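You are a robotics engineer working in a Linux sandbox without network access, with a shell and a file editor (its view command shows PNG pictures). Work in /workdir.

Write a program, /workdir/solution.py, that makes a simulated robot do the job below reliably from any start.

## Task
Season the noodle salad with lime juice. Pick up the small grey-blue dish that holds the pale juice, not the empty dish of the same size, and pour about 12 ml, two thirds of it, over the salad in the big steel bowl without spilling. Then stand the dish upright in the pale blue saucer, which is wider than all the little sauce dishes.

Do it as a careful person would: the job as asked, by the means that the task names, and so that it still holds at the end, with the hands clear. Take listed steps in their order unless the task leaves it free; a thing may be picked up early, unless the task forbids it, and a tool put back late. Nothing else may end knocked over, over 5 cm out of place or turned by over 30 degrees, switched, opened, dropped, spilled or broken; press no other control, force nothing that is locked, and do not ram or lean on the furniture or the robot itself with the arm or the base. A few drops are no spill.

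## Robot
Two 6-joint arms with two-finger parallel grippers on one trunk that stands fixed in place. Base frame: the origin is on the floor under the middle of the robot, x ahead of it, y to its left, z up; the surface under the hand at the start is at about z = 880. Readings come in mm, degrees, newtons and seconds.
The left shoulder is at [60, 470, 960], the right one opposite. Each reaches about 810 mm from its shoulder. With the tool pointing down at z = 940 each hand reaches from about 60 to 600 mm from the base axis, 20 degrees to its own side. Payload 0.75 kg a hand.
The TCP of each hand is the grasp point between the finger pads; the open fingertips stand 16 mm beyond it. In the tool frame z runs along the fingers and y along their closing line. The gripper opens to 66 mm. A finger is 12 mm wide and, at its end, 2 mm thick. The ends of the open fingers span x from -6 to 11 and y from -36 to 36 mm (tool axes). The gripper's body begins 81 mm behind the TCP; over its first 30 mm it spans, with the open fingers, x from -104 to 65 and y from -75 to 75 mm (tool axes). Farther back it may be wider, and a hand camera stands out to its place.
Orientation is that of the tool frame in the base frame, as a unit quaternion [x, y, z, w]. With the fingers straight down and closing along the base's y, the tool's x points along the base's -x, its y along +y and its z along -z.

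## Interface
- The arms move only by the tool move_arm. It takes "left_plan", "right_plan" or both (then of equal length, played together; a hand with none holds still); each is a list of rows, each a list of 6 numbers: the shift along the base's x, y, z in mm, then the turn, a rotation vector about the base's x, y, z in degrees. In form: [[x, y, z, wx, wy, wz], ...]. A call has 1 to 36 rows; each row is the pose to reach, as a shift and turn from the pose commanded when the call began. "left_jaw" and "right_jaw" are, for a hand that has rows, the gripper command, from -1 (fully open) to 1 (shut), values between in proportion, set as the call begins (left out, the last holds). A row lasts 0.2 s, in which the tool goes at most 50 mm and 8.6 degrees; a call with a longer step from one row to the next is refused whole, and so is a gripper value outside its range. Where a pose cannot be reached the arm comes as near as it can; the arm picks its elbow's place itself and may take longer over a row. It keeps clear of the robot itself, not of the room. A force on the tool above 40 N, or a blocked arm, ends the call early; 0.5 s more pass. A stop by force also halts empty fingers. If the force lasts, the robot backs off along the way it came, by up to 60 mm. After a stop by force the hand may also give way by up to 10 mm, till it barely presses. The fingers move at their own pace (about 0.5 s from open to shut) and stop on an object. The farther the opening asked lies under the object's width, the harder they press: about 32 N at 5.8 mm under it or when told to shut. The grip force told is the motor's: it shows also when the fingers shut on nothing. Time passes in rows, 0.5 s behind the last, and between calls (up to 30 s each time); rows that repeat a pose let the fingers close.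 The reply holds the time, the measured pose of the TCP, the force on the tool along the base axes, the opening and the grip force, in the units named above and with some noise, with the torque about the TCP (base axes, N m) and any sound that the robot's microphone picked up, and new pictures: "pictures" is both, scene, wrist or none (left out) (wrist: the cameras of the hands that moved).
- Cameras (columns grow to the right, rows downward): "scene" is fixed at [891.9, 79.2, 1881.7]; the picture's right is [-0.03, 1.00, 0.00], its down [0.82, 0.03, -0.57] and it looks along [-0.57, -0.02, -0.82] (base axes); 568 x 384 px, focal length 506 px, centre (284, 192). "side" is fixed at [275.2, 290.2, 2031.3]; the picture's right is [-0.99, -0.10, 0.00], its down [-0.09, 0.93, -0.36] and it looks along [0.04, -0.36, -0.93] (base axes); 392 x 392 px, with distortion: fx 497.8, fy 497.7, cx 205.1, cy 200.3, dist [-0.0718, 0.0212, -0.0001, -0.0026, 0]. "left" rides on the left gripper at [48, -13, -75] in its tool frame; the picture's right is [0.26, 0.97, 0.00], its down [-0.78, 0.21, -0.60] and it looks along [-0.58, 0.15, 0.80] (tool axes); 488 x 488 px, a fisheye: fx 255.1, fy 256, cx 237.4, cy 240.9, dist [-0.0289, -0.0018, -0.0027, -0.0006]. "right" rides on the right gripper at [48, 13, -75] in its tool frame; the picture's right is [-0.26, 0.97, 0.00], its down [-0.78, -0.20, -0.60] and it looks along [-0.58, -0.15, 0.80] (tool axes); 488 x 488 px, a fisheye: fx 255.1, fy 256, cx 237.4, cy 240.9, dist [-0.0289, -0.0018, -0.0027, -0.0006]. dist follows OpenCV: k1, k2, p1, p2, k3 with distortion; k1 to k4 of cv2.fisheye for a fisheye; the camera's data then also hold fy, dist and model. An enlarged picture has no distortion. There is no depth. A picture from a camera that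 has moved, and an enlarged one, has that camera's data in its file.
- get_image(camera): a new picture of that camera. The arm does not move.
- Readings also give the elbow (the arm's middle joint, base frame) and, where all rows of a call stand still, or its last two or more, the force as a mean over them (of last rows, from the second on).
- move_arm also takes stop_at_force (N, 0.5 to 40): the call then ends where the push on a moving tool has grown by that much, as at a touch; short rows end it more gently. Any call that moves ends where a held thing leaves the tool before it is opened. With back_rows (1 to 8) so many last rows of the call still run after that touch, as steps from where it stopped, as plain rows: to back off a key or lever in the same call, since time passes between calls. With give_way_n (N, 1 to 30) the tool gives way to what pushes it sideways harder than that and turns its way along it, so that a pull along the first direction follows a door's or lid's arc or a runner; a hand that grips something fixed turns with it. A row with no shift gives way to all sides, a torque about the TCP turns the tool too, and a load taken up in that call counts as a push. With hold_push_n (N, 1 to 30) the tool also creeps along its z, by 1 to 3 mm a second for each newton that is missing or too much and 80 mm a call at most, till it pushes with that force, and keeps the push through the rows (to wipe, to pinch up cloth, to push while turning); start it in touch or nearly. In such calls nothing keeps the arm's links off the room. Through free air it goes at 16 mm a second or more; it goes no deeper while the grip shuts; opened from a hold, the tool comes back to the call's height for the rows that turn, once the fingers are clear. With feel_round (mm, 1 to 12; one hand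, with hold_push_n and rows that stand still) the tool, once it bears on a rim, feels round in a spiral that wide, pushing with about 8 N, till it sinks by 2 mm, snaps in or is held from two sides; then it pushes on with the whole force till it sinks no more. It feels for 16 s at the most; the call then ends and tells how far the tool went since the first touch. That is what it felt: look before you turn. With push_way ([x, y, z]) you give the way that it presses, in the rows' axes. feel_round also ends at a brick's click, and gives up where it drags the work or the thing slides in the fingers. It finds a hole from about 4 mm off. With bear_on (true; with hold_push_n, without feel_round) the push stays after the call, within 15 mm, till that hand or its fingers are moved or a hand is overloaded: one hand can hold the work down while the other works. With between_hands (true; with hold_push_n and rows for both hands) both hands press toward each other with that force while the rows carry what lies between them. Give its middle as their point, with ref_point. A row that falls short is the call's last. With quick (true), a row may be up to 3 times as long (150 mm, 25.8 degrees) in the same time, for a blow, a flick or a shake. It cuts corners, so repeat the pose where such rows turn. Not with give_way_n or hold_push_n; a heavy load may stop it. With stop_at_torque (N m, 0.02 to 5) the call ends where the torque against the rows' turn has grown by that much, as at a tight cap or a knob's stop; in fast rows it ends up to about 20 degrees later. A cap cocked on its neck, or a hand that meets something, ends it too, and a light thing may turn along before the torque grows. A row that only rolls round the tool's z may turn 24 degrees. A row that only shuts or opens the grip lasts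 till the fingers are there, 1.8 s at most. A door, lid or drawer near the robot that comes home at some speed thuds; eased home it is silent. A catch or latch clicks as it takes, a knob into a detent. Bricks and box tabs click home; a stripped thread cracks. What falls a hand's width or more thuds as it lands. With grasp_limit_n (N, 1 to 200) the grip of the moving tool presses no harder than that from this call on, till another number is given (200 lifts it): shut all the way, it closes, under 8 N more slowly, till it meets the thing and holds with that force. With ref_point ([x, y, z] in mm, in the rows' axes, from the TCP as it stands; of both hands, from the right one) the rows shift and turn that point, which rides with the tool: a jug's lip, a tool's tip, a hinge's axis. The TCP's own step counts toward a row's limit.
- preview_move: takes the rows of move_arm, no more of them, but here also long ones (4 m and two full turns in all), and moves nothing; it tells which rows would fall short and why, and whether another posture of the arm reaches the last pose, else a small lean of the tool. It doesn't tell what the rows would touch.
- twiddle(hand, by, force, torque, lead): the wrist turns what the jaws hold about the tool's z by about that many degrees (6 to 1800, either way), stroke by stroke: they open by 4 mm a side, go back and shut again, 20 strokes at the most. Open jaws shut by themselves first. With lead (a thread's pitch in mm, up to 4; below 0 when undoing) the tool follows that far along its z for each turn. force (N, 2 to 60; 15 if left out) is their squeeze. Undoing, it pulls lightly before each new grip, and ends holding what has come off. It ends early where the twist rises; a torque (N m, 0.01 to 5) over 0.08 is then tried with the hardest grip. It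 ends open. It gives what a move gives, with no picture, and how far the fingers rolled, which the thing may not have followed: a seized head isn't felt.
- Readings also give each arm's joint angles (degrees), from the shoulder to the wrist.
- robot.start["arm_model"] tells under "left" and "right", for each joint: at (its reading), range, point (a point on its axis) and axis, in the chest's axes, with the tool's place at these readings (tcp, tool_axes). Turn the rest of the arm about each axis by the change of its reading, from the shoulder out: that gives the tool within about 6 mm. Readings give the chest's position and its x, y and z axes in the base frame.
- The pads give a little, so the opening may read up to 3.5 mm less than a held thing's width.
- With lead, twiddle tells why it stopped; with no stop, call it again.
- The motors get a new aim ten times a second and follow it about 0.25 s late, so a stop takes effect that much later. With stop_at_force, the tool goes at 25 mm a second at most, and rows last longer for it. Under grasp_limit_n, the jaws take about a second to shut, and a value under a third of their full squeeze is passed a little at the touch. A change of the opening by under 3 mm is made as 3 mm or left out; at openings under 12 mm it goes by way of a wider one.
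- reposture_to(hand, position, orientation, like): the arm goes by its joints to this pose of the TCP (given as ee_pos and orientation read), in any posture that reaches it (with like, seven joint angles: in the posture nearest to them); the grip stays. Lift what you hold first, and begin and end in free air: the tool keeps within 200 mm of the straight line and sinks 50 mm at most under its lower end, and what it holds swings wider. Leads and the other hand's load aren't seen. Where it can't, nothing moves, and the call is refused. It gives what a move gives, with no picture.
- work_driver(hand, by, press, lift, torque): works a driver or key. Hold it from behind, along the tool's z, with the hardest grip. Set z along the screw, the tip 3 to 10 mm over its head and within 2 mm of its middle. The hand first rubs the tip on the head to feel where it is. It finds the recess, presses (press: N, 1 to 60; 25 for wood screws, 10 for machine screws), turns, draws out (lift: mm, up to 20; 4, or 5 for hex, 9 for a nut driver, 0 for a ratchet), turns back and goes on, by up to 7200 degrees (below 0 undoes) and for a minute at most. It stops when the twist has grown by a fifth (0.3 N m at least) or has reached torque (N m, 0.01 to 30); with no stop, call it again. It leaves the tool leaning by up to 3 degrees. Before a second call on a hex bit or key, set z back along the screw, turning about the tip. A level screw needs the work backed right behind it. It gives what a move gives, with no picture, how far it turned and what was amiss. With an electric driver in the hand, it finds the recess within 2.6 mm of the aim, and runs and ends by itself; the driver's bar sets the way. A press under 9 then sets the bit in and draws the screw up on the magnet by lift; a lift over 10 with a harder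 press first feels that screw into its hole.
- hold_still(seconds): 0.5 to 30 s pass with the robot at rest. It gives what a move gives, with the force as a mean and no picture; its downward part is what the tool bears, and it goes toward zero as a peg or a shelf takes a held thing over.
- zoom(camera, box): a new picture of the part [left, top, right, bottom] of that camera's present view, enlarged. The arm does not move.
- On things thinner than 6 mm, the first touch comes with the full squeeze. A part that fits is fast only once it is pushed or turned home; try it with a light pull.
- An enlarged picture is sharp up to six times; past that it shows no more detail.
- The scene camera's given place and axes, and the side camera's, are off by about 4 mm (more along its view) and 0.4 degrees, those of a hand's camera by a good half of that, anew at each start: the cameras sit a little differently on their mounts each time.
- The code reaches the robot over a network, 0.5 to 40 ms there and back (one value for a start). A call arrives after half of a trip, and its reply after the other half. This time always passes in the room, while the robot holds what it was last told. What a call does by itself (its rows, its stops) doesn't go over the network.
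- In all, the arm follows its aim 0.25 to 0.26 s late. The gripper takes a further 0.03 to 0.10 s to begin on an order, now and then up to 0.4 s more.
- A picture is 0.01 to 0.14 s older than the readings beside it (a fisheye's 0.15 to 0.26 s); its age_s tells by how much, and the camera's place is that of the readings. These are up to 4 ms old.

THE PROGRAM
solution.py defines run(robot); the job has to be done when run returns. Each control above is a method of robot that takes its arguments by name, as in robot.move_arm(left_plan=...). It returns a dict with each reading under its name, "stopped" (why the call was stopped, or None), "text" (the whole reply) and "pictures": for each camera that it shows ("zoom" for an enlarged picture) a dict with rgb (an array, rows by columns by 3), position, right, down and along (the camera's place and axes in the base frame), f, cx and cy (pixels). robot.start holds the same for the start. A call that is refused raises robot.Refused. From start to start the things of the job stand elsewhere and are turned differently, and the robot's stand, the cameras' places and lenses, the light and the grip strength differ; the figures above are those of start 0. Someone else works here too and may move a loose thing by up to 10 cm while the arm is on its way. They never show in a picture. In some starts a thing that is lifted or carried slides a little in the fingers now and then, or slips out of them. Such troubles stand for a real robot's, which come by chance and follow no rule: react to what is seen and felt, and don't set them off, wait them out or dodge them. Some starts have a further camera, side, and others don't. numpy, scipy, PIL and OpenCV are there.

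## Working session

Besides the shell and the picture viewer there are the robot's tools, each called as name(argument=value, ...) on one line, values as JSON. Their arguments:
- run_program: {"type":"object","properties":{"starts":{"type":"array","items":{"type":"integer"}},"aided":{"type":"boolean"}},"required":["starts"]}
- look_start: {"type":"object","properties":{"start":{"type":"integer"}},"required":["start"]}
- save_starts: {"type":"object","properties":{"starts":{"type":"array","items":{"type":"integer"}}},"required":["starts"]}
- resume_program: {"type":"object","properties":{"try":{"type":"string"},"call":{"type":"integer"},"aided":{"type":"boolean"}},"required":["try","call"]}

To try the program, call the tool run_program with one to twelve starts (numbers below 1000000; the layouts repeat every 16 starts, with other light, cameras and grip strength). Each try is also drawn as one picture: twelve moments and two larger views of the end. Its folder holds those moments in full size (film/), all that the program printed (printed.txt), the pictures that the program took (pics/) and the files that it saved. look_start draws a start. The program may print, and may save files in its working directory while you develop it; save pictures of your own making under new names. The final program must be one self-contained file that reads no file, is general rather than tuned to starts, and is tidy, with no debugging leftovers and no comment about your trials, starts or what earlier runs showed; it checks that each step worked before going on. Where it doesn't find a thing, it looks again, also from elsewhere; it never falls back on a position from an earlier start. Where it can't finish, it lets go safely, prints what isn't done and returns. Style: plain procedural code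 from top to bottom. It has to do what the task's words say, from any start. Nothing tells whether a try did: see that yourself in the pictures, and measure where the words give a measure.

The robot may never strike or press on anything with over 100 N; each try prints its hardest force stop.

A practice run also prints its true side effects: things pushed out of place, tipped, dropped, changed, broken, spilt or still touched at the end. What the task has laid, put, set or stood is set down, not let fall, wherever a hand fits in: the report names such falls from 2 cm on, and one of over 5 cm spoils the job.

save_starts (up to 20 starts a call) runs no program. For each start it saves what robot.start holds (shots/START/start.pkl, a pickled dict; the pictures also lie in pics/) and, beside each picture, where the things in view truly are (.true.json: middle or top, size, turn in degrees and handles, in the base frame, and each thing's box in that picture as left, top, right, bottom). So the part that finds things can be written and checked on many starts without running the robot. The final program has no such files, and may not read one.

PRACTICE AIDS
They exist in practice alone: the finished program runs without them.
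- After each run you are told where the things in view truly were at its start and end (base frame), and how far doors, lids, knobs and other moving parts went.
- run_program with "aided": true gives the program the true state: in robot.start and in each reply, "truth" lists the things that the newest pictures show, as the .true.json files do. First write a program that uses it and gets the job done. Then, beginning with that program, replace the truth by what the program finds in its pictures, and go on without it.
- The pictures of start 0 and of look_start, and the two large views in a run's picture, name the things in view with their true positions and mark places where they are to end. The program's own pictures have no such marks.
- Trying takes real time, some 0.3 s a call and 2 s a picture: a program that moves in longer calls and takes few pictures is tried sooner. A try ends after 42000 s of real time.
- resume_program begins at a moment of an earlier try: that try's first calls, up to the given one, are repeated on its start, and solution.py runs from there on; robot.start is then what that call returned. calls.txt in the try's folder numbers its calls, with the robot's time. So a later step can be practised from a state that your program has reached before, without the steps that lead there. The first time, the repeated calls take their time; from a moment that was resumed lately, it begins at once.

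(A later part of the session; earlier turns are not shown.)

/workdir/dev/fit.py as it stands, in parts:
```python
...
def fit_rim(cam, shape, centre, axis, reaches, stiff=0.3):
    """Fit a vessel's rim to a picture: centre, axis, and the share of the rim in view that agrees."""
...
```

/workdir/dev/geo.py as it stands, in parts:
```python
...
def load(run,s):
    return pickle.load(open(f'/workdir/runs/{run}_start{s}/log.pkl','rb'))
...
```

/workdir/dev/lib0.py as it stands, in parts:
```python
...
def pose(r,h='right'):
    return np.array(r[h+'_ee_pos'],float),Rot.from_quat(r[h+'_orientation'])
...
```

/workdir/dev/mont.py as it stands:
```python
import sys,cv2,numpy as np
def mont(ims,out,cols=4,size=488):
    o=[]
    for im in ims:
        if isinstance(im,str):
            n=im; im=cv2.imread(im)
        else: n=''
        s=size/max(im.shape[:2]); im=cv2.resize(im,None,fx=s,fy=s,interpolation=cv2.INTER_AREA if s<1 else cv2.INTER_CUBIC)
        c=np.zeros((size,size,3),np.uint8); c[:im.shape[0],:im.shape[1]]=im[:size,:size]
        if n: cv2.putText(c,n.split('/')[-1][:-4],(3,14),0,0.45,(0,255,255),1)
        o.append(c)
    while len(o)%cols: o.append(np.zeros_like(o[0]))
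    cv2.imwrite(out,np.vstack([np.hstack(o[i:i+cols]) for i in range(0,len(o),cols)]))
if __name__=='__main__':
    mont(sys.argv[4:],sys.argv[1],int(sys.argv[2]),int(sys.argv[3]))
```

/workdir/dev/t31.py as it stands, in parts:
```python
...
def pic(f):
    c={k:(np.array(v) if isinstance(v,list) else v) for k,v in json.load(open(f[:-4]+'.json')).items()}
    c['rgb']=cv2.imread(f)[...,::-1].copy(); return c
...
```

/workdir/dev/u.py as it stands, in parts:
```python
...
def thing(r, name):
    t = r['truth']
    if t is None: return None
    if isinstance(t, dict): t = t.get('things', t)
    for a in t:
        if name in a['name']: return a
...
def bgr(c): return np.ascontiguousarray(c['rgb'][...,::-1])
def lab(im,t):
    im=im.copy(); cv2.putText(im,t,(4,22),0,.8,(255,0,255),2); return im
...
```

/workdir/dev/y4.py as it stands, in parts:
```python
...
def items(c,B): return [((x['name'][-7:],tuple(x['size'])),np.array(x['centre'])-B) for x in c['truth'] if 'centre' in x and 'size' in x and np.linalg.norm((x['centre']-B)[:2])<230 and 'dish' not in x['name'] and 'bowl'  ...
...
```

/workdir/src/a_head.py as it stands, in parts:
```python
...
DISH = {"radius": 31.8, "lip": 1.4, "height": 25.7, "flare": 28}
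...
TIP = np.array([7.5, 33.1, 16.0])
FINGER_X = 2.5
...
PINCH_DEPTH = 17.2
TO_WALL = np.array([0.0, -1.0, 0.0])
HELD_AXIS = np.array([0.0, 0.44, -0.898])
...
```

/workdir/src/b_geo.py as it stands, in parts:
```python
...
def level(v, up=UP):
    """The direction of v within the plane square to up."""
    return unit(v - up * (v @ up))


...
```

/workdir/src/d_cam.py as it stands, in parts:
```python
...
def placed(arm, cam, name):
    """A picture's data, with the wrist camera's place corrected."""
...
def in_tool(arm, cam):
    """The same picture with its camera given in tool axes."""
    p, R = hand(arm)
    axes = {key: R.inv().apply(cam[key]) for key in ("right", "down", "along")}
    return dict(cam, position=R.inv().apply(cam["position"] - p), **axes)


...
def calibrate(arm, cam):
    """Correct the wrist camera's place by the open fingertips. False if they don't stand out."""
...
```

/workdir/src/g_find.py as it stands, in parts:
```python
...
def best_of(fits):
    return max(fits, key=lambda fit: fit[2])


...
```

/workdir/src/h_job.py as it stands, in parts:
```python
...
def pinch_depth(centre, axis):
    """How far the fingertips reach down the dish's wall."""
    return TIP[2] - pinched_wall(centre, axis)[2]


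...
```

View /workdir/runs/029_start171/film.png

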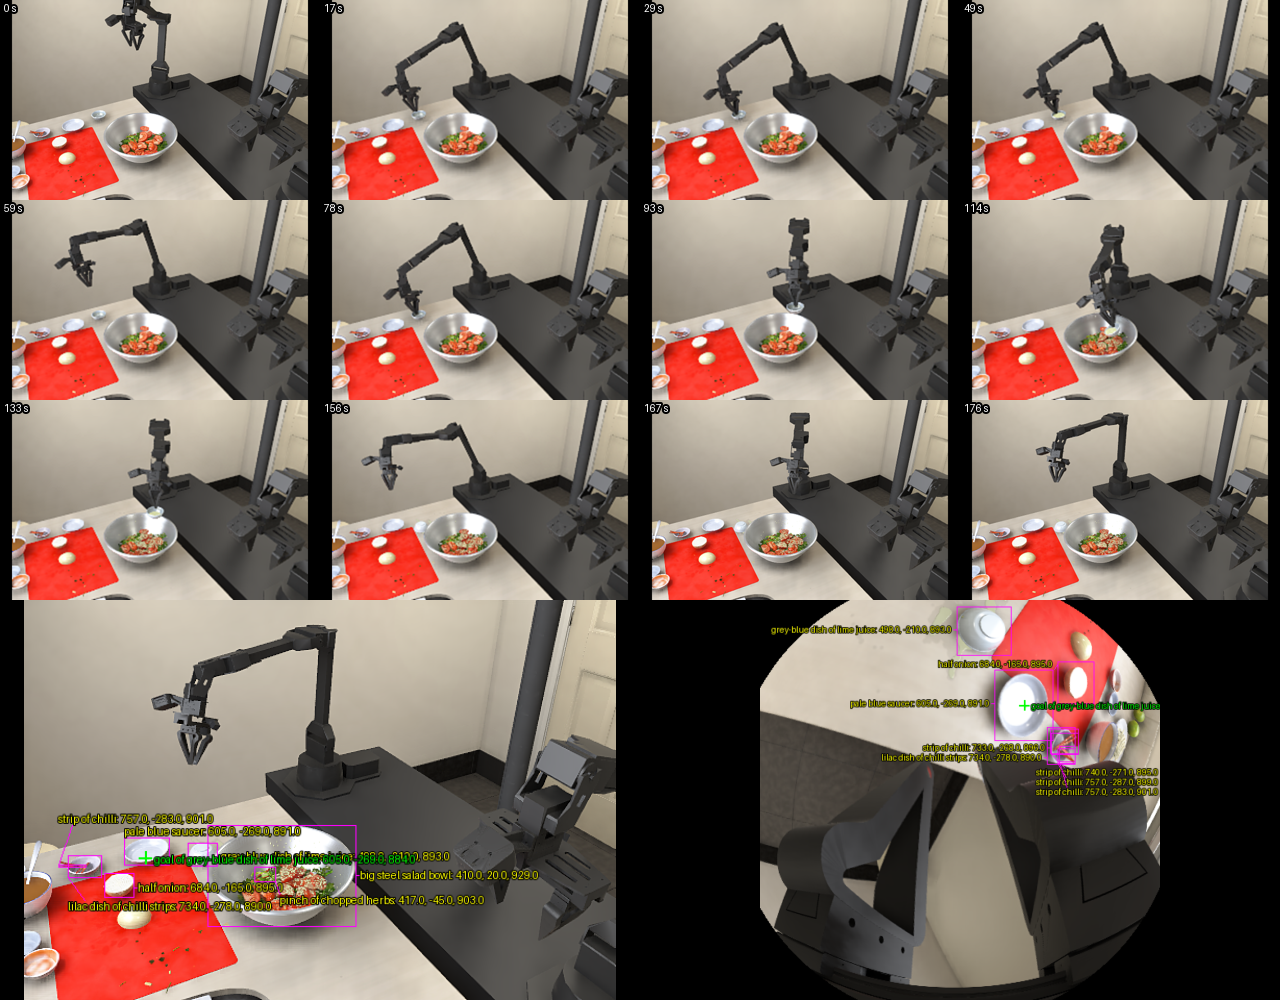

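```bash
cd /workdir/dev && ls; sed -n 1,60p t31.py; cat ../src/z_x9.py; cat ../src/z_y1.py; cat v028.py; cat y4.py; ls ../src; cat ../build.sh ../final.sh
```

```text
bowlfits.pkl
cal.py
e1.py
e2.py
e2f.py
e3.py
e4.py
e5.py
e6.py
final_023.py
final_025.py
fit.py
g.py
geo.py
geo_body.py
kin.py
lib0.py
m.png
m2.png
m_left0.png
m_left1.png
m_right0.png
m_right1.png
m_scene0.png
m_scene1.png
m_side0.png
m_side1.png
mont.py
motion.py
p.png
s.py
salad.pkl
salad2.pkl
summ.py
t1.py
t10.py
t11.py
t12.py
t13.py
t14.py
t15.py
t16.py
t17.py
t18.py
t19.py
t2.py
t20.py
t21.pkl
t21.py
t22.py
t23.py
t24.pkl
t24.py
t25.py
t26.py
t3.py
t30.py
t31.py
t32.py
t33.py
t34.py
t4.py
t5.py
t6.py
t7.py
t8.py
t9.py
u.py
v026.py
v027.py
v028.py
v1.py
v10.py
v11.py
v12.py
v13.py
v2.py
v3.py
v4.py
v5.py
v6.py
v7.py
v8.py
v9.py
w1.py
w10.py
w11.py
w12.py
w2.py
w3.py
w4.py
w5.py
w6.py
w7.py
w8.py
w9.py
x1.py
x10.py
x11.py
x2.py
x3.py
x4.py
x5.py
x6.py
x7.py
x8.py
x9.py
y1.py
y2.py
y3.py
y4.py
y5.py
y6.py
y7.py
from u import *
import json
def pic(f):
    c={k:(np.array(v) if isinstance(v,list) else v) for k,v in json.load(open(f[:-4]+'.json')).items()}
    c['rgb']=cv2.imread(f)[...,::-1].copy(); return c
def ends(run,s):
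    F=sorted(glob.glob(f'/workdir/runs/{run:03d}_start{s}/pics/*_zoom.png')); return F[-2:]
def measure(c):
    h,w=c['rgb'].shape[:2]
    ray=unit(c['along']+c['right']*(w/2-c['cx'])/c['f']+c['down']*(h/2-c['cy'])/c['f'])
    mid=c['position']+ray*(900-c['position'][2])/ray[2]
    best=best_of(fit_rim(c,SAUCER,st,UP,(8,5,3,1.5,.8)) for st in spot(c,SAUCER,mid,25)[:2]+[mid,*mid+9*spokes(UP)[::20]])
    S,up,q=best; rest=S+REST*up
    C,n,k=best_of(fit_rim(c,DISH,st,up,(5,3,1.5,.8),shine=.4) for st in [rest,*rest+6*spokes(up)[::30]])
    return measure_juice(c,C,n,up),angle(n,up),np.linalg.norm(C-rest),k
if __name__=='__main__':
    run=int(sys.argv[1]); o=[]
    for d in sorted(glob.glob(f'/workdir/runs/{run:03d}_start*')):
        s=int(d.split('start')[1]); R=[measure(pic(f)) for f in ends(run,s)[1:]]
        print(s,' | '.join(f'left {r[0][0]:.1f} (k {r[0][1]:.3f}) poured {18*(1-r[0][0]/21.2):.1f} ml tilt {r[1]:.1f} off {r[2]:.1f} q {r[3]:.2f}' for r in R))
        o.append(lab(cv2.imread(ends(run,s)[1]),str(s)))
    mont(o,'m.png',6,280)


MODE = {}
def over_bowl(arm, bowl, attempt=0):
    lift = 43 + POUR_DEPTH
    return pour_pose(arm, bowl, max(shortfall(arm, bowl, [(0, lift)]), 70) + 35 * attempt, 0, lift)[:2]

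_tip_up_to = tip_up_to
def tip_up_to(arm, bowl, short, top, enough):
    if MODE.pop("touch", None):
        for lift in (-30, -44, -52):
            travel(arm, *pour_pose(arm, bowl, short, 0, lift)[:2], speed=15)
            check_hold(arm)
            keep("note", f"  TOUCH {lift} foot {held_centre(arm)[2] - 25.7 - bowl[2]:.1f}")
        travel(arm, *pour_pose(arm, bowl, short, 0, 20)[:2], speed=30)
        check_hold(arm)
    return _tip_up_to(arm, bowl, short, top, enough)

_run = run
def run(robot):
    global POUR_DEPTH
    if not robot.start.get("truth"):
        return _run(robot)
    x = round(next(t for t in robot.start["truth"] if "lime" in t["name"] and "dish" in t["name"])["centre"][0])
    near = lambda xs: any(abs(x - a) <= 1 for a in xs)
    POUR_DEPTH = -12 if near((327, 329, 396, 335)) else 5
    MODE["touch"] = near((464, 405, 351))
    print("mode", x, POUR_DEPTH, MODE)
    _run(robot)


LAYOUTS = [(340,-212),(329,-220),(396,-143),(419,-222),(351,-346),(335,-281),(321,-335),(300,-156),(394,-148),(422,-161),(286,-82),(482,-290),(464,-142),(432,-116),(405,-246),(327,-129)]
V = {}
def keep(tag, data):
    if tag != "trace":
        LOG.append((tag, {k: v for k, v in data.items() if k not in ("rgb", "pictures", "tints")} if isinstance(data, dict) else data))
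    return data

_pour_pose = pour_pose
def pour_pose(arm, bowl, short, tilt, lift):
    way = np.cross(UP, level(arm["shoulder"] - bowl))
    return _pour_pose(arm, bowl + (V["way"] + 10) * way * (lift < 60), short, tilt, lift)

def shortfall(arm, bowl, stages):
    return next((short for short in range(V["short"], 200, 5)
                 if all(reachable(arm, *pour_pose(arm, bowl, short, *stage)[:2]) for stage in stages)), 200)

_tip_dish = tip_dish
def tip_dish(arm, *a):
    out = _tip_dish(arm, *a)
    keep("step", {"truth": arm["robot"].get_image(camera="scene")["truth"], "args": a[1:], "t": arm["now"]["time_s"]})
    return out

_job = job
def job(robot, arm):
    _job(robot, arm)
    bowl = arm["last seen"]["salad bowl"]
    wall = np.array([FINGER_X, -1.5, TIP[2] - PINCH_DEPTH])
    fake = dict(arm, dish=(wall - DISH["radius"] * level(TO_WALL, HELD_AXIS), HELD_AXIS))
    R = carry_pose(fake, bowl, level(arm["shoulder"] - bowl))[1]
    move(arm, hand(arm)[0] + 30 * UP, hand(arm)[1], right_jaw=-1)
    for off in ((60, -70), (55, 10), (10, 50), (-50, 40), (-10, -15), (-75, -20), (-30, -80)):
        p = bowl + np.r_[off, 55]
        for k in range(8):
            if reachable(arm, p, R):
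                break
            p = p + 10 * level(arm["shoulder"] - bowl)
        else:
            continue
        travel(arm, p, R)
        keep("post", {"truth": robot.get_image(camera="scene")["truth"]})
        r = robot.get_image(camera="right")
        keep("post", {"truth": r["truth"]})
        if off == (-10, -15):
            near = close_up(arm, placed(arm, r["pictures"]["right"], "right"), bowl - 60 * UP, 110)
            if near is not None:
                cv2.imwrite("top.png", near["rgb"][..., ::-1])

_run = run
def run(robot):
    c = next(t for t in robot.start["truth"] if "lime" in t["name"] and "dish" in t["name"])["centre"]
    layout = int(np.argmin(np.linalg.norm(np.array(LAYOUTS) - c[:2], axis=1)))
    V.update(next(v for v in VARIANTS if layout in v["layouts"]))
    print("variant", V["name"])
    _run(robot)
VARIANTS = [dict(name="two", short=-5, way=-15, layouts=range(16))]

def tip_up_to(arm, bowl, short, top, enough):
    asked, lift, spin = 12, 5, 6
    for _ in range(9):
        seen, near = tip_dish(arm, bowl, short, asked, lift, spin, 3 if asked < 20 else 10)
        bowl = bowl if seen is None else seen
        up = hand(arm)[1].inv().apply(UP)
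        tilt, (volume, contrast) = angle(arm["dish"][1], up), measure_juice(near, *arm["dish"], up)
        left = volume / (TIPPED_READING * arm["full"]) if tilt > 21 and contrast > 0.09 else 1.0
        keep("note", f"  POUR asked {asked:.1f} tilt {tilt:.1f} tv {volume:.1f} k {contrast:.2f} left {left:.2f}")
        if tilt > top - 1.2 or left < enough:
            break
        if tilt > 23:
            short = max(short, 58)
        to_go = min(top - tilt, (left - enough) / SHARE_PER_DEGREE + 2)
        asked, lift, spin = min(tilt + np.clip(0.55 * to_go, 3, 7), top), 0, 3.5
    tip_dish(arm, bowl, short, 0, 20, 12, 2)
    travel(arm, *over_bowl(arm, bowl), speed=60)
    return tilt, left if left < 1 else None
from u import *
import os
P=pickle.load(open('salad2.pkl','rb'))
def items(c,B): return [((x['name'][-7:],tuple(x['size'])),np.array(x['centre'])-B) for x in c['truth'] if 'centre' in x and 'size' in x and np.linalg.norm((x['centre']-B)[:2])<230 and 'dish' not in x['name'] and 'bowl' not in x['name']]
def moved(c,B): return {k:min(np.linalg.norm(p-q) for q in P[k]) for k,p in items(c,B) if k in P}
rows=[];o=[]
for run in map(int,sys.argv[1:]):
  for d in sorted(glob.glob(f'/workdir/runs/{run:03d}_start*')):
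    s=int(d.split('start')[1]); L=load(run,s); pr=open(d+'/printed.txt').read(); v=pr.split()[1]
    B=np.array(thing(L[0][1],'steel')['centre'])*[1,1,0]; D={}; W={}; tl=[]
    for t,c in L:
        if t=='post': D.update(moved(c,B))
        if t in('tip','step'): W.update(moved(c,B))
        if t=='step': tl.append(f"{c['args'][1]:.0f}:{sum(x for x in W.values() if x>3):.0f}")
    N=[c for t,c in L if t=='note']
    top=sorted(D.items(),key=lambda a:-a[1])[:4]
    rows.append((v,s,f"n{len(D)} sum {sum(D.values()):4.0f} >25:{sum(x>25 for x in D.values())} >50:{sum(x>50 for x in D.values())} "+' '.join(f"{x:.0f}{k[0].split()[-1][0]}({P[k][0][0]:.0f},{P[k][0][1]:.0f})" for k,x in top),' '.join(tl[2:]),*[l[13:16] for l in pr.splitlines() if 'Poured' in l]))
    if os.path.exists(d+'/top.png'): o.append((v,s,lab(cv2.imread(d+'/top.png'),f'{s} {v}')))
for r in sorted(rows): print(*r)
mont([x[2] for x in sorted(o,key=lambda x:x[:2])][:24],'m.png',4 if len(o)<13 else 6,400 if len(o)<13 else 290)
a_head.py
b_geo.py
c_motion.py
d_cam.py
e_fit.py
f_juice.py
g_find.py
h_job.py
z_x1.py
z_x2.py
z_x3.py
z_x4.py
z_x5.py
z_x6.py
z_x7.py
z_x8.py
z_x9.py
z_y1.py
#!/bin/bash
cd /workdir/src && cat [a-y]_*.py > ../solution.py && python3 -c "import ast;ast.parse(open('/workdir/solution.py').read())" && echo built
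#!/bin/bash
# tidy build: drops the #D lines
cd /workdir/src && cat [a-y]_*.py | grep -v '#D$' | python3 -c "
import sys,re
s=re.sub(r'\n{4,}','\n\n\n',sys.stdin.read()).rstrip()+'\n'
open('${1:-/workdir/solution.py}','w').write(s)" && python3 -m py_compile ${1:-/workdir/solution.py} && echo final built
```

```bash
cd /workdir/dev && cat u.py; echo ------; cat t32.py; echo ------; cat t33.py; echo -----; cat t34.py; echo -----; cat y7.py; echo ----; cat y5.py; cat ../runs/029_start171/pics/127_zoom.json
```

```text
import sys,pickle,glob; sys.path.insert(0,'/workdir/dev')
from mont import mont
import numpy as np
for f in sorted(glob.glob('/workdir/src/[a-y]_*.py')): exec(open(f).read())
np.set_printoptions(suppress=True,linewidth=200,precision=2)
def load(run,s): return pickle.load(open(f'/workdir/runs/{int(run):03d}_start{s}/log.pkl','rb'))
def thing(r, name):
    t = r['truth']
    if t is None: return None
    if isinstance(t, dict): t = t.get('things', t)
    for a in t:
        if name in a['name']: return a
def tool(c): return in_tool({'now':c['state'],'skew':c.get('skew',Rot.identity())},c)
def bgr(c): return np.ascontiguousarray(c['rgb'][...,::-1])
def lab(im,t):
    im=im.copy(); cv2.putText(im,t,(4,22),0,.8,(255,0,255),2); return im
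if __name__=='__main__':
    for t,c in load(sys.argv[1],sys.argv[2]):
        if t=='note': print(c)
        elif isinstance(c,dict) and c.get('name')=='right' and not t.endswith('_z') and c.get('truth'):
            d=thing(c,'lime')
            if d: print('     truth',t,d['centre'],d['tilt'],d['foot_top_z'])
------
from t31 import *
def wrist(run,s):
    return [(f,pic(f)) for f in sorted(glob.glob(f'/workdir/runs/{run:03d}_start{s}/pics/*_right.png'))]
BOWLS={151:(360,70),152:(360,70),153:(360,120),154:(360,120),155:(410,20),156:(410,70),157:(360,120),158:(410,70),159:(410,70),160:(360,20),161:(360,170),162:(410,70)}
def top(c,mid,z=915,half=125,g=0.5):
    x,y=np.meshgrid(np.arange(half,-half,-g)+mid[0],np.arange(half,-half,-g)+mid[1],indexing='ij')
    uv=project(c,np.c_[x.ravel(),y.ravel(),np.full(x.size,z)]).reshape(*x.shape,2).astype(np.float32)
    return cv2.remap(c['rgb'][...,::-1].copy(),uv[...,0],uv[...,1],cv2.INTER_CUBIC)
if __name__=='__main__':
    o=[]
    for s,b in BOWLS.items():
        sc=pic(f'/workdir/runs/025_start{s}/pics/000_scene.png')
        F=sorted(glob.glob(f'/workdir/runs/025_start{s}/film/*.png'))
        im=cv2.imread(F[-1]); print(s,im.shape,sc['rgb'].shape)
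        k=im.shape[1]/sc['rgb'].shape[1]
        c=dict(sc,rgb=im[...,::-1],f=sc['f']*k,cx=sc['cx']*k,cy=sc['cy']*k)
        o.append(lab(top(c,b),str(s)))
    mont(o,'m.png',4,400)
------
from t32 import *
def seq(run,s):
    b=np.array(BOWLS[s]); o=[]
    for f,c in wrist(run,s)[1:]:
        if np.linalg.norm(c['position'][:2]-b)<150: o.append((f,c))
    return o
if __name__=='__main__':
    s=int(sys.argv[1]); o=[]
    for f,c in seq(25,s):
        print(f[-13:],c['position'],c['along'])
        o.append(lab(bgr(c)[0:330,70:400],f[-13:-10]))
    mont(o[-12:] if len(sys.argv)<3 else o[int(sys.argv[2]):int(sys.argv[3])],'m.png' if len(sys.argv)<5 else sys.argv[4],4,450)
-----
from t32 import *
o=[]
for s in map(int,sys.argv[1:]):
    F=sorted(glob.glob(f'/workdir/runs/025_start{s}/film/*.png'))
    im=cv2.imread(F[2]).astype(np.float32)+6
    b,g,r=np.log(im).transpose(2,0,1)
    k=np.minimum(cv2.blur(((r-g)>.5).astype(np.float32),(45,45)),cv2.blur((((g-b)>.5)&(g>r)).astype(np.float32),(45,45)))
    sc=pic(f'/workdir/runs/025_start{s}/pics/000_scene.png'); u,v=project(sc,np.r_[BOWLS[s],915])[0]*[640/568,400/384]
    Y,X=np.mgrid[:400,:640]; k[np.hypot(X-u,Y-v)>70]=0
    w=k**3; cx,cy=(w*X).sum()/w.sum(),(w*Y).sum()/w.sum()
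    for f in [F[2]]+F[-5:]:
        o.append(lab(cv2.resize(cv2.getRectSubPix(cv2.imread(f),(120,120),(cx,cy)),(300,300),interpolation=cv2.INTER_CUBIC),f'{s} {f.split("_")[-1][:-4]}'))
mont(o,'m.png',6,270)
-----
from u import *
P=pickle.load(open('salad2.pkl','rb'))
def items(c,B): return [((x['name'][-7:],tuple(x['size'])),np.array(x['centre'])-B) for x in c['truth'] if 'centre' in x and 'size' in x and np.linalg.norm((x['centre']-B)[:2])<230 and 'dish' not in x['name'] and 'bowl' not in x['name']]
def moved(c,B): return {k:min(np.linalg.norm(p-q) for q in P[k]) for k,p in items(c,B) if k in P}
for a in sys.argv[1:]:
    run,s=map(int,a.split('/'))
    L=load(run,s); B=np.array(thing(L[0][1],'steel')['centre'])*[1,1,0]; W={}; out=[]; on=False
    for t,c in L:
        if isinstance(c,dict) and c.get('truth') and not t.endswith('_z'):
            D=thing(c,'lime'); m=moved(c,B)
            on=on or (D and D['tilt']>14)
            if on:
                W.update(m)
                if 'state' in c and len(out)<9: out.append(f"{c['state']['time_s']:.0f}s/{D['tilt'] if D else ''}:{sum(m.values()):.0f}({len(m)})")
    print(run,s,' '.join(out),'TOTAL',len(W),round(sum(W.values())),round(max(W.values())))
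----
import pickle,sys,numpy as np
sys.path.insert(0,'/workdir')
import solution as S
g=np.linspace(0,1,9)
box=np.array([[-63-40*a,-21+42*b,-121+18*a] for a in g for b in g])
rail=np.array([[x,-75+150*b,-81] for x in (-35,35) for b in np.linspace(0,1,31)])
st=pickle.load(open(f'/workdir/shots/0/start.pkl','rb'))
class R: start=st
for v in S.VARIANTS:
    arm=S.new_arm(R); wall=np.array([S.FINGER_X,-1.5,S.TIP[2]-20]); arm['dish']=wall-31.8*S.level(S.TO_WALL,S.HELD_AXIS),S.HELD_AXIS
    S.V.update(v); bowl=np.r_[360,20,976.]; out=[]
    for tilt,lift in ((0,20),(12,5),(25,0),(35,0)):
        p,Rr,lip=S.pour_pose(arm,bowl,v['short'],tilt,lift)
        out.append([int(np.hypot(np.hypot(W[:,0],W[:,1])-137,W[:,2]).min()-2) for W in (p+Rr.apply(P)-bowl for P in (box,rail))])
    print(v['name'],out)
{"position": [272.6, -20.5, 1114.1], "right": [0.7207, 0.5713, 0.3927], "down": [0.3573, -0.7915, 0.4959], "along": [0.5941, -0.2171, -0.7745], "f": 428.9, "cx": 81.5, "cy": 424.0, "age_s": 0.25}
```

```bash
cd /workdir/dev && cat > t35.py <<'E'
from t31 import *
run,s=map(int,sys.argv[1].split('/'))
o=[lab(cv2.imread(f'/workdir/runs/{run:03d}_start{s}/pics/{int(n):03d}_right.png')[90:360,90:360],n) for n in sys.argv[2:]]
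mont(o,'m.png',6,270)
E
python3 t35.py 29/171 30 33 37 78 81 85 90 93 97 101 105 108 112 115 120 123 126 133
```

```text
(no output)
```

View /workdir/dev/m.png

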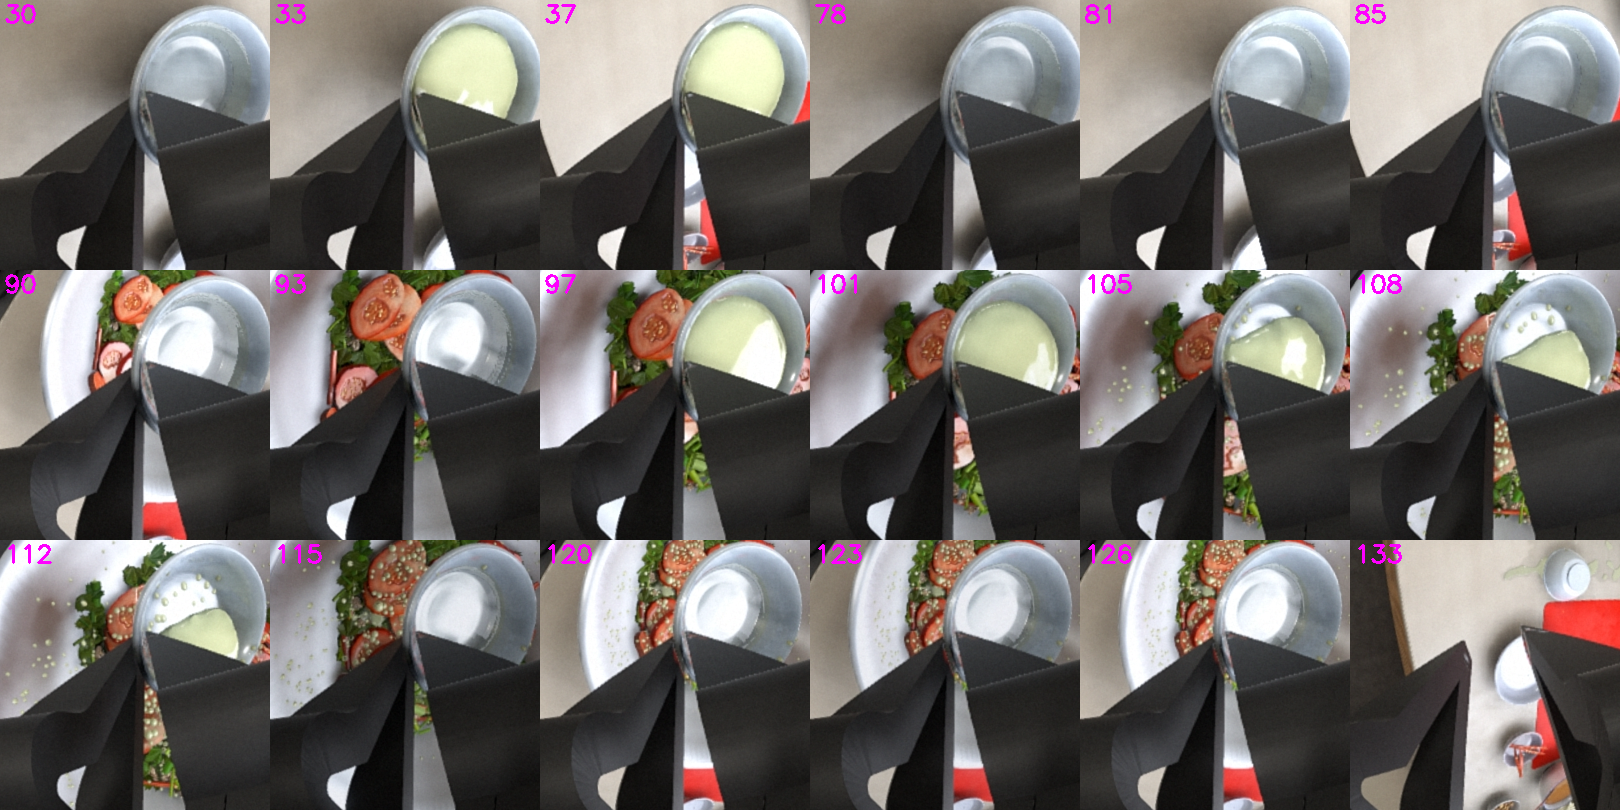

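save_starts(starts=[164,171,173])

```text
shots/164: start.pkl, pics/000_scene.true.json, pics/000_right.true.json, pics/000_left.true.json, pics/000_side.true.json
shots/171: start.pkl, pics/000_scene.true.json, pics/000_right.true.json, pics/000_left.true.json, pics/000_side.true.json
shots/173: start.pkl, pics/000_scene.true.json, pics/000_right.true.json, pics/000_left.true.json, pics/000_side.true.json
```

```bash
cd /workdir/dev && cat > t36.py <<'E'
from t31 import *
def mount(s):
    st=pickle.load(open(f'/workdir/shots/{s}/start.pkl','rb')); p,R=pose(st); c=st['pictures']['right']
    return R.inv().apply(np.array(c['position'])-p), R.inv().apply(np.array([c['right'],c['down'],c['along']]))
def depths(run,s):
    cp,ca=mount(s); F=sorted(glob.glob(f'/workdir/runs/{run:03d}_start{s}/pics/*.png')); out=[]; shift=np.zeros(3)
    for f,g in zip(F,F[1:]):
        if 'right' not in f or '000_' in f: continue
        c=pic(f); R=Rot.align_vectors(np.array([c['right'],c['down'],c['along']]),ca)[0]; p=c['position']-R.apply(cp)
        arm={'now':{'right_ee_pos':p,'right_orientation':R.as_quat()},'skew':Rot.identity(),'camera_shift':shift}
        if '002_' in f:
            calibrate(arm,placed(arm,c,'right')); shift=arm['camera_shift']; continue
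        if 'zoom' not in g: continue
        near=in_tool(arm,placed(arm,pic(g),'right'))
        wall=np.array([FINGER_X,-1.5,TIP[2]-PINCH_DEPTH]); centre=wall-31.8*level(TO_WALL,HELD_AXIS)
        C,n,q=best_of(fit_rim(near,DISH,centre+[0,0,d],HELD_AXIS,(5,3,1.5,.8),pinch_prior,.4) for d in(-4,0,4,8,12,16))
        out.append((f[-13:-10],pinch_depth(C,n),q,p))
    return out
if __name__=='__main__':
  for a in sys.argv[1:]:
    print(a,' '.join(f'{n}:{d:.1f}({q:.1f})' for n,d,q,p in depths(*map(int,a.split('/'))) if q>.55))
E
python3 t36.py 29/171 29/164 29/173; grep -n "#D" ../src/h_job.py ../src/g_find.py ../src/a_head.py ../src/c_motion.py| cut -c1-220
```

```text
29/171 013:-10.2(1.0) 023:18.4(0.9) 030:19.7(0.9) 033:18.1(0.9) 037:14.5(0.9) 040:14.5(0.9) 044:13.7(0.9) 065:-9.5(1.0) 071:18.7(0.9) 078:19.1(0.9) 081:18.5(0.9) 085:19.1(0.9) 090:18.6(0.8) 093:13.1(0.9) 097:12.7(0.7) 101:12.2(0.7) 105:12.8(0.7) 108:12.9(0.8) 112:12.9(0.8) 115:13.1(0.7) 120:7.4(0.9) 123:7.4(0.9) 126:7.3(0.9)
29/164 013:-10.7(1.0) 019:17.7(1.0) 026:20.0(0.9) 029:17.3(0.8) 033:12.9(1.0) 036:12.4(1.0) 040:12.2(0.9) 061:-11.0(1.0) 066:17.1(1.0) 073:19.1(0.9) 076:18.6(0.9) 080:18.9(1.0) 085:15.1(0.8) 088:15.2(0.8) 092:15.1(0.8) 095:15.2(0.7) 099:15.1(0.8) 102:15.4(0.6) 106:16.1(0.7) 109:15.6(0.9) 114:15.4(0.9) 117:15.5(0.9) 120:15.5(0.9) 126:15.0(0.9) 129:15.2(1.0) 131:14.9(0.8) 135:14.8(0.7) 139:15.9(0.7)
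29/173 012:-11.0(0.9) 020:17.9(0.9) 027:19.2(0.8) 030:19.2(0.9) 034:18.7(0.8) 039:19.0(0.9) 042:19.3(0.7) 046:18.7(0.7) 049:18.7(0.7) 054:18.7(0.8) 058:19.2(0.7) 061:19.2(0.8) 065:19.7(0.9) 069:19.0(0.9) 073:19.1(0.9) 076:19.0(0.9) 082:18.7(0.9) 085:18.8(0.9) 087:18.8(0.9) 091:19.1(0.8) 095:18.9(0.8)
../src/h_job.py:57:    keep("note", f"  {caller()} C {centre.round(1)} n {axis.round(3)} q {share:.2f} depth {pinch_depth(centre, axis):.1f} w {width}")  #D
../src/h_job.py:83:        keep("note", f"  down {gap} at {(held_centre(arm) - centre).round(1)}")  #D
../src/h_job.py:171:    keep("note", f"  open {(seen - dish).round(1)} q {share:.2f} wall {pinched_wall(hand(arm)[1].inv().apply(seen - hand(arm)[0]), HELD_AXIS).round(1)}")  #D
../src/h_job.py:230:    keep("note", f"  bowl {centre.round(1)} tilt {angle(axis, UP):.1f} q {share:.2f}")  #D
../src/h_job.py:264:        keep("note", f"  POUR asked {asked:.1f} tilt {tilt:.1f} tv {volume:.1f} k {contrast:.2f} left {left:.2f}")  #D
../src/h_job.py:284:    keep("note", f"  LEFT {np.round(volumes, 1)} of {arm['full']:.1f} at {angle(hand(arm)[1].apply(arm['dish'][1]), UP):.1f} looks {_ + 1}")  #D
../src/h_job.py:314:    keep("note", f"  refit {(centre - saucer).round(1)} q {share:.2f}")  #D
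../src/h_job.py:350:            keep("note", f"  END {off.round(1)} tilt {angle(axis, up):.1f} q {share:.2f} juice {np.round(measure_juice(near, centre, axis, up), 3).tolist()} of {arm['full']:.1f}")  #D
../src/h_job.py:404:            close_up(arm, arm["overview"][-1], bowl, 220)  #D
../src/h_job.py:408:            keep("note", f"  ! {why}")  #D
../src/h_job.py:416:    keep("start", robot.start)  #D
../src/h_job.py:424:    finally:  #D
../src/h_job.py:425:        pickle.dump(LOG, open('log.pkl', 'wb'))  #D
../src/g_find.py:27:    keep("note", f"  coarse {centre.round(1)} tilt {angle(axis, UP):.1f} q {share:.2f}")  #D
../src/g_find.py:64:        keep("note", f"  fine {centre.round(1)} tilt {angle(axis, UP):.1f} q {share:.2f}")  #D
../src/g_find.py:67:            keep("note", f"  juice {arm['juice']:.1f} {contrast:.3f}")  #D
../src/a_head.py:11:import pickle  #D
../src/a_head.py:61:LOG = []  #D
../src/a_head.py:62:TAGS = dict(tip_dish='tip', share_left='left', insist_on_hold='insist', free_hand='back', pick_up='shut', refit_saucer='down', reach_saucer='way', stands_in='free', locate='loc', locate_bowl='loc', re
../src/a_head.py:63:def caller():  #D
../src/a_head.py:64:    import inspect  #D
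../src/a_head.py:65:    return next((TAGS[f.function] for f in inspect.stack(0) if f.function in TAGS), 'look')  #D
../src/a_head.py:68:def keep(tag, data):  #D
../src/a_head.py:69:    LOG.append((tag, data))  #D
../src/a_head.py:70:    return data  #D
../src/a_head.py:71:#D
../src/a_head.py:72:#D
../src/c_motion.py:80:    keep("trace", (q, real - first, way, lag, real - q))  #D
../src/c_motion.py:101:    r = arm["now"]  #D
../src/c_motion.py:102:    keep("note", f"t {r['time_s']} move {np.round(p, 1)} err {np.round(pose_gap(*pose(r), p, R), 1)} F {r['right_ft_force']} w {r['right_grip_width']} {r['stopped'] or ''}")  #D
../src/c_motion.py:121:    r = arm["now"]  #D
../src/c_motion.py:122:    keep("note", f"t {r['time_s']} jaws {opening} {options} w {r['right_grip_width']} f {r['right_grip_force']} p {r['right_ee_pos']} {r['stopped'] or ''}")  #D
```

```bash
cd /workdir/dev
python3 - <<'E'
from u import *
import collections
P=pickle.load(open('salad2.pkl','rb'))
print(len(P),sum(len(v) for v in P.values()),collections.Counter(k[0] for k in P))
for k,v in sorted(P.items()): print(k[0][-5:],k[1],[x.astype(int).tolist() for x in v],end=' | ')
L=load(28,157)
print()
c=[c for t,c in L if t=='post'][-3]
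for x in c['truth'][:3]: print(x)
print([len(c['truth']) for t,c in L if t=='post'])
E
```

```text
49 51 Counter({' tomato': 16, 'd herbs': 13, ' chilli': 11, 'ed pork': 6, 'th pork': 2, 'ad bowl': 1})
hilli (7.0, 18.0, 3.0) [[-4, 38, 914]] | hilli (10.0, 37.0, 3.0) [[21, 28, 917]] | hilli (10.0, 38.0, 3.0) [[19, 20, 917]] | hilli (11.0, 18.0, 3.0) [[29, 45, 917]] | hilli (11.0, 19.0, 3.0) [[21, 54, 919]] | hilli (11.0, 28.0, 3.0) [[-13, 49, 916]] | hilli (11.0, 49.0, 3.0) [[9, -79, 909]] | hilli (27.0, 11.0, 3.0) [[31, -26, 922]] | hilli (38.0, 19.0, 3.0) [[-75, -46, 918]] | hilli (39.0, 6.0, 3.0) [[31, 68, 917], [37, 63, 916]] | hilli (39.0, 16.0, 3.0) [[10, -34, 913]] | omato (20.0, 17.0, 5.0) [[-5, 45, 910]] | omato (21.0, 23.0, 6.0) [[28, 58, 911]] | omato (29.0, 34.0, 19.0) [[-53, -78, 926]] | omato (31.0, 34.0, 6.0) [[1, 16, 918]] | omato (31.0, 42.0, 5.0) [[-45, -1, 910]] | omato (34.0, 40.0, 8.0) [[21, 35, 912]] | omato (35.0, 54.0, 6.0) [[-10, 64, 919]] | omato (37.0, 37.0, 6.0) [[-34, 37, 911]] | omato (38.0, 41.0, 6.0) [[-3, 72, 915]] | omato (39.0, 35.0, 7.0) [[1, -2, 911]] | omato (40.0, 32.0, 10.0) [[-31, 27, 919]] | omato (42.0, 47.0, 7.0) [[-47, -52, 914]] | omato (45.0, 30.0, 5.0) [[-75, 4, 921]] | omato (45.0, 44.0, 6.0) [[-66, 5, 916]] | omato (48.0, 48.0, 7.0) [[-25, -41, 917]] | omato (55.0, 28.0, 10.0) [[29, -13, 916]] |  bowl (278.0, 278.0, 98.0) [[0, 0, 929]] | herbs (33.0, 45.0, 11.0) [[-8, 67, 903]] | herbs (35.0, 39.0, 11.0) [[6, -66, 903]] | herbs (36.0, 40.0, 11.0) [[22, -36, 903]] | herbs (38.0, 35.0, 11.0) [[-45, 16, 903]] | herbs (38.0, 38.0, 11.0) [[-15, -40, 903]] | herbs (38.0, 40.0, 11.0) [[-32, -63, 903]] | herbs (39.0, 39.0, 11.0) [[-36, -20, 903]] | herbs (41.0, 42.0, 11.0) [[-56, -44, 903], [32, 62, 903]] | herbs (41.0, 48.0, 25.0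) [[-46, 57, 910]] | herbs (42.0, 43.0, 11.0) [[42, -58, 903]] | herbs (43.0, 40.0, 11.0) [[63, -32, 903]] | herbs (46.0, 56.0, 40.0) [[-77, -10, 917]] | herbs (51.0, 48.0, 36.0) [[-67, 36, 915]] |  pork (8.0, 8.0, 6.0) [[-79, -18, 910]] |  pork (8.0, 10.0, 6.0) [[-71, -23, 910]] |  pork (9.0, 10.0, 6.0) [[22, -63, 911]] |  pork (10.0, 7.0, 6.0) [[-8, -74, 910]] |  pork (10.0, 9.0, 5.0) [[1, -77, 911]] |  pork (10.0, 9.0, 6.0) [[12, -82, 914]] |  pork (54.0, 69.0, 11.0) [[19, -46, 892]] |  pork (62.0, 63.0, 11.0) [[-38, -40, 892]] | 
{'name': 'grey-blue dish of lime juice', 'centre': [555.0, -169.0, 898.0], 'size': [66.0, 66.0, 27.0], 'yaw': -40.0, 'tilt': 2, 'foot_top_z': [883.0, 913.0]}
{'name': 'big steel salad bowl', 'centre': [360.0, 120.0, 929.0], 'size': [278.0, 278.0, 98.0], 'yaw': -90.0, 'tilt': 0, 'foot_top_z': [880.0, 978.0]}
{'name': 'saucer', 'top': [554.0, -170.0, 884.0], 'size': [53.0, 53.0], 'yaw': -90.0}
[16, 16, 16, 16, 16, 16, 16, 16, 16, 16, 16, 16]
```

```bash
cd /workdir/dev && cat > y8.py <<'E'
from u import *
def items(c,B): return {(x['name'][-7:],tuple(x['size'])):np.r_[np.array(x['centre'])-B,x['yaw'],x.get('tilt',0)] for x in c['truth'] if 'centre' in x and 'size' in x and np.linalg.norm((x['centre']-B)[:2])<140 and 'dish' not in x['name'] and 'bowl' not in x['name']}
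def seq(run,s):
    L=load(run,s); B=np.array(thing(L[0][1],'steel')['centre'])*[1,1,0]; prev={}; out=[]
    for t,c in L:
        if t=='step':
            I=items(c,B); K=[k for k in I if k in prev and k[1] not in((39.,6.,3.),(41.,42.,11.))]
            if K:
                d=np.array([I[k]-prev[k] for k in K]); 
                out.append(f"{c['t']:.0f}s/{c['args'][1]:.0f}:{(np.abs(d).max(1)>0).sum()}/{np.linalg.norm(d[:,:3],axis=1).sum():.0f}")
            prev=I
    c=[c for t,c in L if t=='post'][0]; I=items(c,B); K=[k for k in I if k in prev]
    if K: d=np.array([I[k]-prev[k] for k in K]); out.append(f"end:{(np.abs(d).max(1)>0).sum()}/{np.linalg.norm(d[:,:3],axis=1).sum():.0f}")
    return out
if __name__=='__main__':
  for run in map(int,sys.argv[1:]):
    for d in sorted(glob.glob(f'/workdir/runs/{run:03d}_start*')):
        s=int(d.split('start')[1]); print(run,s,' '.join(seq(run,s)[1:]))
E
python3 y8.py 26 27 28
```

```text
26 115 48s/18:5/3 55s/25:5/3 60s/30:11/17 64s/33:10/65 68s/33:4/2 74s/0:1/0
26 116 52s/19:1/1 58s/26:6/0 63s/30:12/89 67s/31:4/1 71s/33:0/0 77s/0:4/3 end:2/3
26 133 55s/19:3/3 61s/27:2/0 66s/31:2/0 70s/34:7/7 76s/0:10/13
26 134 49s/18:4/2 55s/25:11/13 61s/30:10/95 65s/32:2/1 69s/33:0/0 75s/0:3/1 end:0/0
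26 135 54s/19:2/2 60s/27:7/3 65s/31:11/44 70s/34:8/6 76s/0:3/2 91s/0:11/12 96s/12:1/0 100s/19:2/1 107s/26:0/0 111s/29:2/0 116s/33:0/0 120s/35:2/2 124s/37:8/9 131s/0:5/4
26 136 46s/19:3/2 53s/26:10/8 58s/30:6/4 62s/33:11/52 68s/0:1/1 end:1/0
26 137 49s/18:2/0 56s/25:7/4 61s/30:11/81 65s/32:12/29 71s/0:0/0 end:0/0
26 138 49s/20:4/2 56s/26:12/39 61s/30:10/45 66s/0:3/2 end:1/0
26 156 98s/18:4/2 105s/25:8/2 110s/30:11/110 114s/32:7/12 120s/0:5/12
26 157 52s/18:4/2 58s/25:11/10 63s/30:10/10 67s/33:6/2 73s/0:10/56 end:2/11
26 158 52s/20:4/2 58s/26:6/2 63s/30:4/0 68s/33:11/111 74s/0:3/1
26 160 50s/19:2/1 57s/26:2/1 62s/30:5/1 65s/34:10/75 71s/0:3/0 87s/0:2/1 91s/12:1/0 98s/20:0/0 104s/28:0/0 109s/30:3/1 113s/32:1/0 118s/35:0/0 122s/37:1/3 129s/0:0/0
27 118 52s/18:5/3 58s/25:10/6 63s/30:11/75 68s/33:11/49 74s/0:10/34 88s/0:3/3 93s/12:2/1 98s/20:1/0 104s/27:3/3 109s/30:0/0 113s/32:2/1 118s/36:2/1 124s/0:3/1
27 121 50s/18:3/2 56s/24:4/1 62s/29:4/0 66s/32:11/88 72s/0:7/4
27 122 95s/17:4/2 102s/24:4/3 107s/29:12/58 111s/33:10/70 117s/0:5/9 end:1/1
27 123 53s/19:5/4 59s/25:6/3 64s/29:12/12 69s/33:11/77 74s/0:11/16
27 124 54s/19:4/3 60s/26:2/1 65s/31:11/27 69s/33:11/23 75s/0:5/2 89s/0:9/14 94s/12:1/0 98s/16:1/1 105s/23:10/10 109s/29:0/0 114s/33:11/12 118s/36:1/1 124s/0:0/0
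27 125 51s/19:3/2 57s/25:2/1 62s/29:3/0 67s/32:12/15 72s/0:11/111
27 127 53s/19:2/1 59s/26:4/2 64s/30:2/0 68s/33:11/90 74s/0:10/15
27 129 92s/19:3/1 99s/26:8/5 104s/29:10/15 108s/32:12/95 114s/0:2/1 end:2/2
27 130 99s/19:4/3 105s/26:3/0 110s/30:12/21 115s/33:6/2 120s/0:11/26
27 131 52s/20:2/1 59s/28:3/1 64s/31:9/3 68s/34:12/17 74s/0:9/54 89s/0:3/0 94s/12:1/0 98s/20:0/0 105s/27:0/0 110s/32:0/0 114s/35:1/1 118s/35:1/0 124s/0:2/0
27 145 162s/19:3/1 169s/27:7/3 174s/30:10/21 178s/33:11/22 184s/0:1/1 end:3/1
27 152 49s/19:2/1 55s/26:8/1 60s/30:11/64 64s/33:11/43 70s/0:5/1
28 115 50s/19:4/2 57s/25:2/0 63s/30:3/0 67s/32:5/1 71s/33:5/4 77s/0:10/44 91s/0:8/36 94s/12:3/1 99s/19:2/2 105s/25:2/0 111s/29:0/0 115s/34:3/0 121s/0:3/1
28 116 55s/21:1/1 61s/28:12/65 67s/31:7/55 71s/33:1/0 77s/0:10/19 end:2/12
28 119 51s/19:3/1 58s/27:10/5 63s/31:5/2 68s/33:11/59 72s/34:9/14 78s/0:3/1
28 120 52s/17:3/1 58s/24:7/2 64s/30:8/14 68s/33:4/4 74s/0:3/0 end:1/1
28 126 52s/19:2/2 58s/27:3/1 64s/31:3/0 68s/33:11/49 74s/0:10/23
28 133 56s/20:5/3 62s/27:6/3 68s/31:7/15 72s/33:11/96 78s/0:3/3
28 134 51s/18:2/1 57s/25:5/2 63s/29:7/6 67s/33:4/2 73s/0:10/57
28 137 55s/18:4/3 61s/26:4/0 67s/30:8/36 71s/33:12/28 77s/0:3/3 end:1/0
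28 154 50s/20:4/1 56s/28:10/17 61s/33:9/32 65s/33:6/3 71s/0:10/92 end:3/4
28 155 53s/19:4/3 60s/26:3/2 65s/30:7/67 70s/32:11/33 76s/0:0/0
28 157 57s/18:3/2 64s/25:3/0 69s/30:7/15 74s/33:12/131 80s/0:7/5 end:1/0
28 162 52s/19:3/2 59s/26:8/1 64s/30:7/8 69s/33:11/89 75s/0:10/36 end:1/0
```

```bash
cd /workdir/dev && cat > t37.py <<'E'
from t31 import *
run,s=map(int,sys.argv[1].split('/'))
L=load(run,s); B=np.array(thing(L[0][1],'steel')['centre'])
o=[]
for f in sorted(glob.glob(f'/workdir/runs/{run:03d}_start{s}/pics/*_right.png'))[1:]:
    c=pic(f)
    if np.linalg.norm(c['position'][:2]-B[:2])<150: o.append(lab(bgr(c)[0:330,40:370],f[-13:-10]))
print(len(o))
mont(o[int(sys.argv[2]):int(sys.argv[3])],'m.png',6,300)
E
python3 t37.py 27/118 4 22
```

```text
32
```

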